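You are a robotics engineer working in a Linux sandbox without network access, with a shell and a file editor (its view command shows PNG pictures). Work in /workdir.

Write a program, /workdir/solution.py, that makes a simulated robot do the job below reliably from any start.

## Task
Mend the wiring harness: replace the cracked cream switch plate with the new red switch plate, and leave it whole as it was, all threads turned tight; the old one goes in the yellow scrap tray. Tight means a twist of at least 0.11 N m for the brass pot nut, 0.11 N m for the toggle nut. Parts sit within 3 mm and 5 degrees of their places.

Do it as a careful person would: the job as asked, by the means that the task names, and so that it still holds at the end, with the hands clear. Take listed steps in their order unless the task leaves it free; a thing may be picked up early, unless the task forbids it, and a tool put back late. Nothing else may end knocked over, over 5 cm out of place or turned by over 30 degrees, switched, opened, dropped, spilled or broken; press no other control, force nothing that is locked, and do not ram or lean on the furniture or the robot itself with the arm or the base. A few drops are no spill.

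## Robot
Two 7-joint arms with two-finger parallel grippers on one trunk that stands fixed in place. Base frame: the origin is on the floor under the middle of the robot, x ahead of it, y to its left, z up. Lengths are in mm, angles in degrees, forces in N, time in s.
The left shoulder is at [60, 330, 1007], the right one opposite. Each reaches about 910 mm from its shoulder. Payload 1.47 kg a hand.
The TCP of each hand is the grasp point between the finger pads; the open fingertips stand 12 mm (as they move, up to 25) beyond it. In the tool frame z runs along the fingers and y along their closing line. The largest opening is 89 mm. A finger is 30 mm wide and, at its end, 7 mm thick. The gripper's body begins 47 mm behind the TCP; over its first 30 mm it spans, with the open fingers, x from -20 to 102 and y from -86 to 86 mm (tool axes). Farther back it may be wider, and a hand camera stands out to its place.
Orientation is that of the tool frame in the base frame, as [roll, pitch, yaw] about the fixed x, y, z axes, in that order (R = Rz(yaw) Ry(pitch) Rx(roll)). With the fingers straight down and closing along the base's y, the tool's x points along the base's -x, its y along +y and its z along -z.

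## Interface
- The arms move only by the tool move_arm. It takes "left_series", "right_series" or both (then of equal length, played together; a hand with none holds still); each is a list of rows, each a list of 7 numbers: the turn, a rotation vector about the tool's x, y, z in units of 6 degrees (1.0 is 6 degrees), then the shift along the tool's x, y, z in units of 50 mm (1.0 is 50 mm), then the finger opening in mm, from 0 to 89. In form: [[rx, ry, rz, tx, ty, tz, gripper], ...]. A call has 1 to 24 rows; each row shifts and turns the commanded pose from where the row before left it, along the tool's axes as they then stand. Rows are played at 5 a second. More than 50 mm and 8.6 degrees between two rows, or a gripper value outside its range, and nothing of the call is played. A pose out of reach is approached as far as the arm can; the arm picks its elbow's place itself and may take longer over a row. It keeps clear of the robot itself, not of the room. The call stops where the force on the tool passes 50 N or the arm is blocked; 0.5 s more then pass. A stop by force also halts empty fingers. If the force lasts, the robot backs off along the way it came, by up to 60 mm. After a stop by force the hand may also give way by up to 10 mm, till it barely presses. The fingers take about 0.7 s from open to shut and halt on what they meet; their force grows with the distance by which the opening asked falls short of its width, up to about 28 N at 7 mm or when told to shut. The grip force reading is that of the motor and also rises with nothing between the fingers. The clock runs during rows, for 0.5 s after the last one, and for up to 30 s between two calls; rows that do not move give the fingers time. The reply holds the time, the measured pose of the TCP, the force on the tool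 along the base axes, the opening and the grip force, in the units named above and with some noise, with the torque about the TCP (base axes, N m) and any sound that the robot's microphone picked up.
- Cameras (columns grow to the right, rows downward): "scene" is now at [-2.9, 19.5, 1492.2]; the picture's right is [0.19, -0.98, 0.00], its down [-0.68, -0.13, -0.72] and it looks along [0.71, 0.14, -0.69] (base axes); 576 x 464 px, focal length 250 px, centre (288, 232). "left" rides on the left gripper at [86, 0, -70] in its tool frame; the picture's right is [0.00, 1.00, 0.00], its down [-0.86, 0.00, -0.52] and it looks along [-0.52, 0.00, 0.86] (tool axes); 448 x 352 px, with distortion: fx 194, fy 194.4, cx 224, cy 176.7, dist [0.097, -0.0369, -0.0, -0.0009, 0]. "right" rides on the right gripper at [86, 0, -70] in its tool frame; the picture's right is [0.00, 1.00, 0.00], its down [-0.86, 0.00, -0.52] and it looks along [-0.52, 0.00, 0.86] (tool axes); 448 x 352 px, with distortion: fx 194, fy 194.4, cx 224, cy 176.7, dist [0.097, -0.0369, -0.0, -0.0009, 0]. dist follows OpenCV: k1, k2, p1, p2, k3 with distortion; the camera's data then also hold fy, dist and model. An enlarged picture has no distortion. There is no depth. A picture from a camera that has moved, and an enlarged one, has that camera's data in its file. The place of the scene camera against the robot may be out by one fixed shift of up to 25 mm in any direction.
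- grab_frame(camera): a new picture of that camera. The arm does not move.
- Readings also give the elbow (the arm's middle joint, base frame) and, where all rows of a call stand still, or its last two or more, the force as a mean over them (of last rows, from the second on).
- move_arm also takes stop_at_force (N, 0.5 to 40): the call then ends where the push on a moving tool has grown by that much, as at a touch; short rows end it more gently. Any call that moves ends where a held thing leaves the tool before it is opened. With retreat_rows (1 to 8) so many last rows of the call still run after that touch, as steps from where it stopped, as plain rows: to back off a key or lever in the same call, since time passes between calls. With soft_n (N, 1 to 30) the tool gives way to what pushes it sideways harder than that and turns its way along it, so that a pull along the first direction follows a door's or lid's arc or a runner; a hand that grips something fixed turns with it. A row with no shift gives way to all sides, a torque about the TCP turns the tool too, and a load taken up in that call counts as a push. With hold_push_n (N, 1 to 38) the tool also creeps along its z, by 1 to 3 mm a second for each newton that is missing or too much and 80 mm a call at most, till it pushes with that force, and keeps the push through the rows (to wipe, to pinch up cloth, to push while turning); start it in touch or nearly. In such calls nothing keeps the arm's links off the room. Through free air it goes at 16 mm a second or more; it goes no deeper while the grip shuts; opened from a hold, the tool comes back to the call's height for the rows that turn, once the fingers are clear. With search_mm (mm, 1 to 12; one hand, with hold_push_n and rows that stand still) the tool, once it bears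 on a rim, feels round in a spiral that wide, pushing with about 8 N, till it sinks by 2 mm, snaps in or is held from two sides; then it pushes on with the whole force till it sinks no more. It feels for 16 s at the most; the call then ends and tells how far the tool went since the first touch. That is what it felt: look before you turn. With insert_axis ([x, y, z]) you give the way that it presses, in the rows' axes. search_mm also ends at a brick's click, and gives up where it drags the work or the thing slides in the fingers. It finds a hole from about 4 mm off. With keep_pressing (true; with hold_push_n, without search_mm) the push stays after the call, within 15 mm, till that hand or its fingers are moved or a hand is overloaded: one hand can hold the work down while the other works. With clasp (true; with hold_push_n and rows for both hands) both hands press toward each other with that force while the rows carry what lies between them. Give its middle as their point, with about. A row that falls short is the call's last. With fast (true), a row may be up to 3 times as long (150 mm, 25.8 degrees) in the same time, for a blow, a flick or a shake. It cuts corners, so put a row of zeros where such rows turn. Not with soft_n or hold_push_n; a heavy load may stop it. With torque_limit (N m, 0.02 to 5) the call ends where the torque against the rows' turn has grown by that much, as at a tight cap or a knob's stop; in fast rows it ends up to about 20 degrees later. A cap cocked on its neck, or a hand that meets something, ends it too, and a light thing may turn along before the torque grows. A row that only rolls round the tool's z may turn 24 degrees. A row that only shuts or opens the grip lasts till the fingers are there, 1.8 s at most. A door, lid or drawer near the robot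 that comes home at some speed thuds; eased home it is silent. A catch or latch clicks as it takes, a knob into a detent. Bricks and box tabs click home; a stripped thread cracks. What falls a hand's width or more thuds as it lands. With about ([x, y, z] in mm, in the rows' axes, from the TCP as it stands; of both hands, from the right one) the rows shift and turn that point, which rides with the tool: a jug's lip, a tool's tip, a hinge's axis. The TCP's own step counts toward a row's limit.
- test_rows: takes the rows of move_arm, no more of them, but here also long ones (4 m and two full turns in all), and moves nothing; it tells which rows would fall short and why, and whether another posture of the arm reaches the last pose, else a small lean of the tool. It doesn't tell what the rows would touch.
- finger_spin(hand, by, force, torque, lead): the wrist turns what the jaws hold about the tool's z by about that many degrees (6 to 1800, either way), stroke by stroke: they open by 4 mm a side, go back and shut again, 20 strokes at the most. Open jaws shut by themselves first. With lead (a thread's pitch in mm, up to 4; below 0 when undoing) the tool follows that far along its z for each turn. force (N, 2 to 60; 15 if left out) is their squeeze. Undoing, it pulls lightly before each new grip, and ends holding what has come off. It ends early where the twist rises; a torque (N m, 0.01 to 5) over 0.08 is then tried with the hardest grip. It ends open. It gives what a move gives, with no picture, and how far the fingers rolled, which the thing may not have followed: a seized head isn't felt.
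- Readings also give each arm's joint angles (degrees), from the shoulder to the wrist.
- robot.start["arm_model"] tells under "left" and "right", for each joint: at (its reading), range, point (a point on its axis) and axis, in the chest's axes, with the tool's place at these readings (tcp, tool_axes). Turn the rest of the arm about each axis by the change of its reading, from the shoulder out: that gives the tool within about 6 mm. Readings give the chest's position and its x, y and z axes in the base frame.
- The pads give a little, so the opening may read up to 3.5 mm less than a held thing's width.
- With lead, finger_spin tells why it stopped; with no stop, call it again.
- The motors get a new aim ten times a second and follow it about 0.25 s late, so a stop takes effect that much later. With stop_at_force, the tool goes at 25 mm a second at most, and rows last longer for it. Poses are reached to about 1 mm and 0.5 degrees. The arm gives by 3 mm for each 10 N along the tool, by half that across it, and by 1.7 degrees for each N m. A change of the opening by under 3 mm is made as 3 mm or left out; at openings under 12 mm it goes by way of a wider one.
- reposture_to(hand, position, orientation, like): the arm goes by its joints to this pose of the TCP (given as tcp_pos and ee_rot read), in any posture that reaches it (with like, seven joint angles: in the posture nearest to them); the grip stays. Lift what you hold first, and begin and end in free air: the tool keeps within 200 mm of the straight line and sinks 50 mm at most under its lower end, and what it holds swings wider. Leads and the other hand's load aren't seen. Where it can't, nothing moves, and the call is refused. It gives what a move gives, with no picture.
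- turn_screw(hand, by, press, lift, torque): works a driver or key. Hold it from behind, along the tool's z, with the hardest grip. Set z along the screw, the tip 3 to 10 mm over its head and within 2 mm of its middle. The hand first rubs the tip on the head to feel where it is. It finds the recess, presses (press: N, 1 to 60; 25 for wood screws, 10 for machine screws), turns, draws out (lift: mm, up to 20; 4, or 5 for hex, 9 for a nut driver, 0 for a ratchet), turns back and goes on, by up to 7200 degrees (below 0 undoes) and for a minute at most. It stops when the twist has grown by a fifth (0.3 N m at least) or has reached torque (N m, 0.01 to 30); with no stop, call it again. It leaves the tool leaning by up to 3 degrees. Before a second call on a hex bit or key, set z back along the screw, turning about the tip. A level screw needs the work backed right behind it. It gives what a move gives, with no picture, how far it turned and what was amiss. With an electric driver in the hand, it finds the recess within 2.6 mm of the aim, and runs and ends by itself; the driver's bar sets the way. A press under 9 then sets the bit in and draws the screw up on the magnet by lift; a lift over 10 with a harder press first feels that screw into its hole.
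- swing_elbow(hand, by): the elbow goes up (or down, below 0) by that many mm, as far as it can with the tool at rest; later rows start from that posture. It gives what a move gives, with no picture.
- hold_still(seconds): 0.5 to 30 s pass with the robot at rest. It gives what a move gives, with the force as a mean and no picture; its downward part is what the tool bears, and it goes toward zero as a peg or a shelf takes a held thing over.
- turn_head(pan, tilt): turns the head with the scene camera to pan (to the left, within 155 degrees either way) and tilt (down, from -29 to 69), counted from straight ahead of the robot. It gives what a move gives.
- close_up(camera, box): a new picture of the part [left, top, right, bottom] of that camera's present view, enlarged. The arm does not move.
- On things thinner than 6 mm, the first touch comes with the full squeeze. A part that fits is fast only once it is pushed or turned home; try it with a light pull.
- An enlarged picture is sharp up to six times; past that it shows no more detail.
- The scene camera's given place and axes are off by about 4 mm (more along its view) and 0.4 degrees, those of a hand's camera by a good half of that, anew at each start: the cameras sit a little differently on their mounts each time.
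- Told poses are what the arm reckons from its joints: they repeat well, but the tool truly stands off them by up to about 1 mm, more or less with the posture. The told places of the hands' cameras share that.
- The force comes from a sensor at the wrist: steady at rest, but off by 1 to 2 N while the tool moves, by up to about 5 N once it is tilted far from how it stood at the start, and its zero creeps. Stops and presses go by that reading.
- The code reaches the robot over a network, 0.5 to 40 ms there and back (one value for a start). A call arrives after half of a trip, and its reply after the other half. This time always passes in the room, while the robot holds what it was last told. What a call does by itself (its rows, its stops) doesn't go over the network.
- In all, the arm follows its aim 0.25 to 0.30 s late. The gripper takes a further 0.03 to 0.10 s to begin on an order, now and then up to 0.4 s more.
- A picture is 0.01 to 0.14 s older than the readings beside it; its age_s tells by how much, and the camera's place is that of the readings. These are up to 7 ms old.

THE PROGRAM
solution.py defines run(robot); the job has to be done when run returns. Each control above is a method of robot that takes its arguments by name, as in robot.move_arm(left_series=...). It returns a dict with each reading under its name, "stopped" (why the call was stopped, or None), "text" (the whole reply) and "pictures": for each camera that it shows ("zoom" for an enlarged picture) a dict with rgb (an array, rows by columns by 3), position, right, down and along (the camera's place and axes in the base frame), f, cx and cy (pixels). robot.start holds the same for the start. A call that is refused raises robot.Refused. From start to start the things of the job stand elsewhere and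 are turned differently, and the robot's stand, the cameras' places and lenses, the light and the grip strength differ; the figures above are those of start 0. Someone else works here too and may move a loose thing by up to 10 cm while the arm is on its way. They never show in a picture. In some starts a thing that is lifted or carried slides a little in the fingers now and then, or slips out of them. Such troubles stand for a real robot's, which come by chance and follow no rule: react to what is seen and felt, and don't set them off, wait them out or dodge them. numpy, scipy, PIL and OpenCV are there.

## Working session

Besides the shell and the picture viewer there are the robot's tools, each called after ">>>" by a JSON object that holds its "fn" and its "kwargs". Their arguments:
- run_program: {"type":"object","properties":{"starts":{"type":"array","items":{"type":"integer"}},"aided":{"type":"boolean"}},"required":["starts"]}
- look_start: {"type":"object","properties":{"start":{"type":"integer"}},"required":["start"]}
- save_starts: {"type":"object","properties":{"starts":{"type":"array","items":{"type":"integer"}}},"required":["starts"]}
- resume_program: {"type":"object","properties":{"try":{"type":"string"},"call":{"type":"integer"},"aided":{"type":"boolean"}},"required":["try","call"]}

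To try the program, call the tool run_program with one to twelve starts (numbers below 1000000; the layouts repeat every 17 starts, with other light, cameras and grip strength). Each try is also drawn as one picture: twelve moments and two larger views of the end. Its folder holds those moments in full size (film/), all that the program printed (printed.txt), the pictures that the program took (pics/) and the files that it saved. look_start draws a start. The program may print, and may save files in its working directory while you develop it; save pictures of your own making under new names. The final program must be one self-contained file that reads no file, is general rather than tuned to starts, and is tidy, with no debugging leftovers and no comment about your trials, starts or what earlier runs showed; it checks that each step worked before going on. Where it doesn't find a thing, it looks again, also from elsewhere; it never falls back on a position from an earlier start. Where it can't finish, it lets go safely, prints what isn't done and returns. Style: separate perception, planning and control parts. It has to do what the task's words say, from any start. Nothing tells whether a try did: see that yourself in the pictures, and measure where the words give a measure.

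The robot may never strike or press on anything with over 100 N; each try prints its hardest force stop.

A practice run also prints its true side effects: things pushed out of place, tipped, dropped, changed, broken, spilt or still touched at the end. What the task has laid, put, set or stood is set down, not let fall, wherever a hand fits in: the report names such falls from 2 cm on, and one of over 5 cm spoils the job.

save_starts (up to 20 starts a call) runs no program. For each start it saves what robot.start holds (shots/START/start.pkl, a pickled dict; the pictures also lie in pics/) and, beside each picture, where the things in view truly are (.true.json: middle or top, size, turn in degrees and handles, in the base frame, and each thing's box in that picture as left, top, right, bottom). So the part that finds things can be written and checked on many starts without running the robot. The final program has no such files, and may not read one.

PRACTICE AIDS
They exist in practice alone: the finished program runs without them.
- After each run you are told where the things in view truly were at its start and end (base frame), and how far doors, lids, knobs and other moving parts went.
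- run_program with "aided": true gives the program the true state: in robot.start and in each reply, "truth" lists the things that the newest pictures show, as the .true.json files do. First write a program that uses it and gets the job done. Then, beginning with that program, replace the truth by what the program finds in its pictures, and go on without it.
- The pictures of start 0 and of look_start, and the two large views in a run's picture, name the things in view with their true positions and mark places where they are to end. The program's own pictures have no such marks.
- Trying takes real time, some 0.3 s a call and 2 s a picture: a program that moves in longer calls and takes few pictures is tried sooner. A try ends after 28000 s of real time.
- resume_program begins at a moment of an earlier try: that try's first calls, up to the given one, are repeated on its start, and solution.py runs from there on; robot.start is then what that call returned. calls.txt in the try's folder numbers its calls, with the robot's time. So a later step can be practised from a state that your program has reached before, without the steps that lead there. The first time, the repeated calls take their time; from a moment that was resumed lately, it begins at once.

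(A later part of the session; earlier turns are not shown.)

View /tmp/m.png

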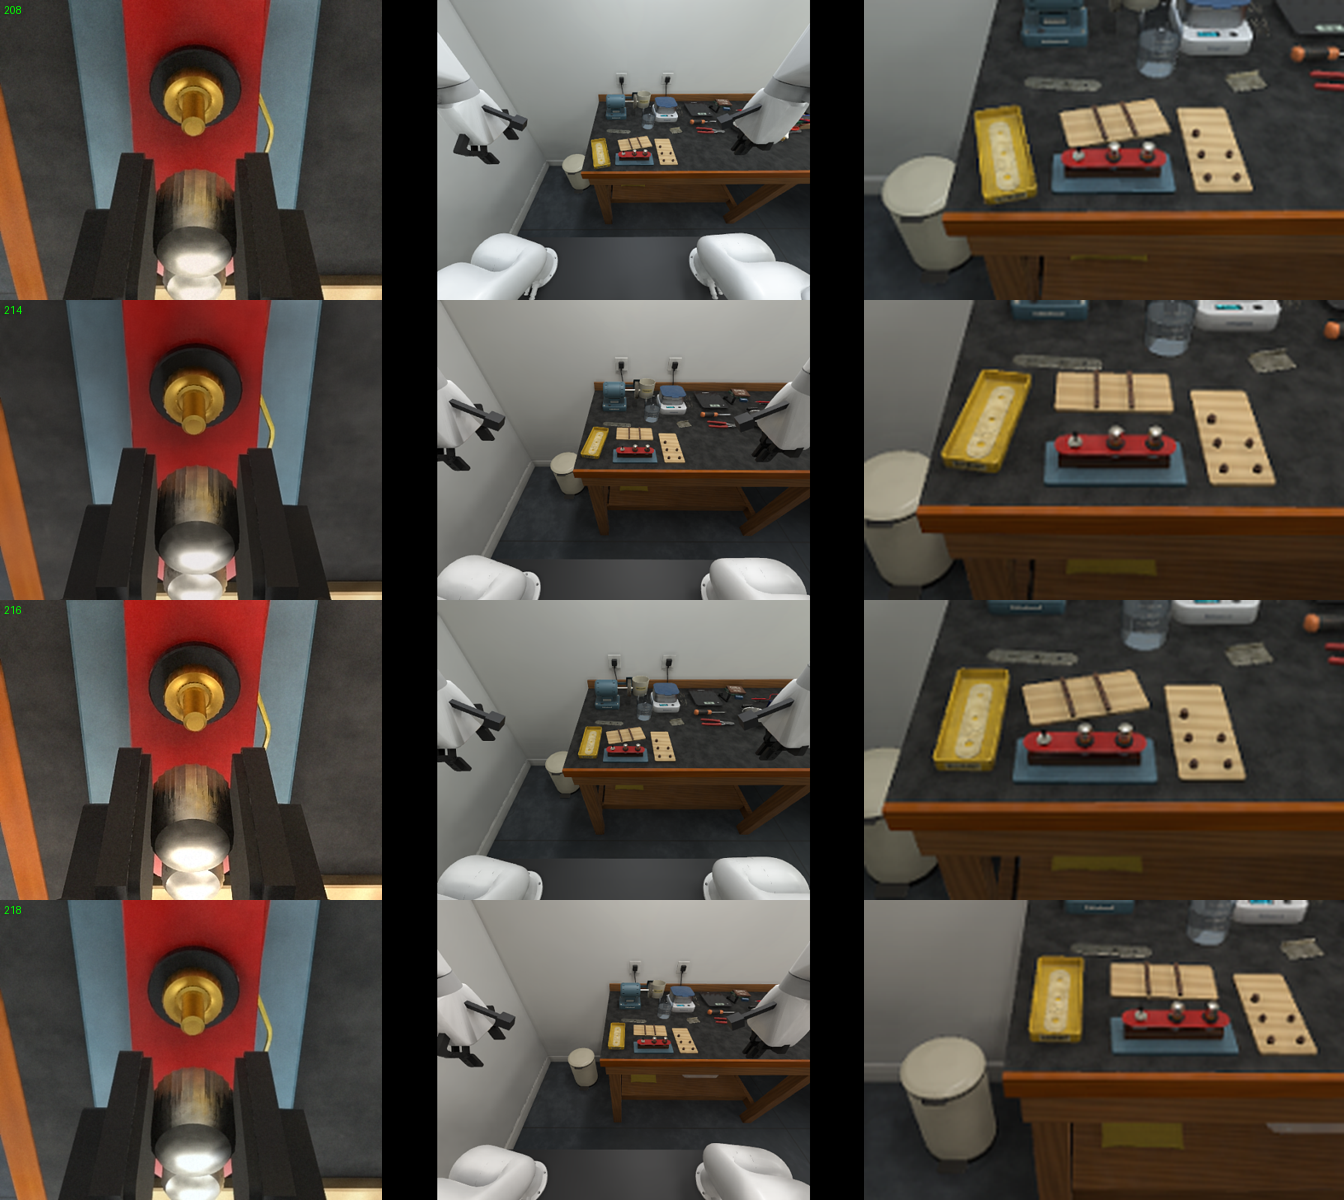

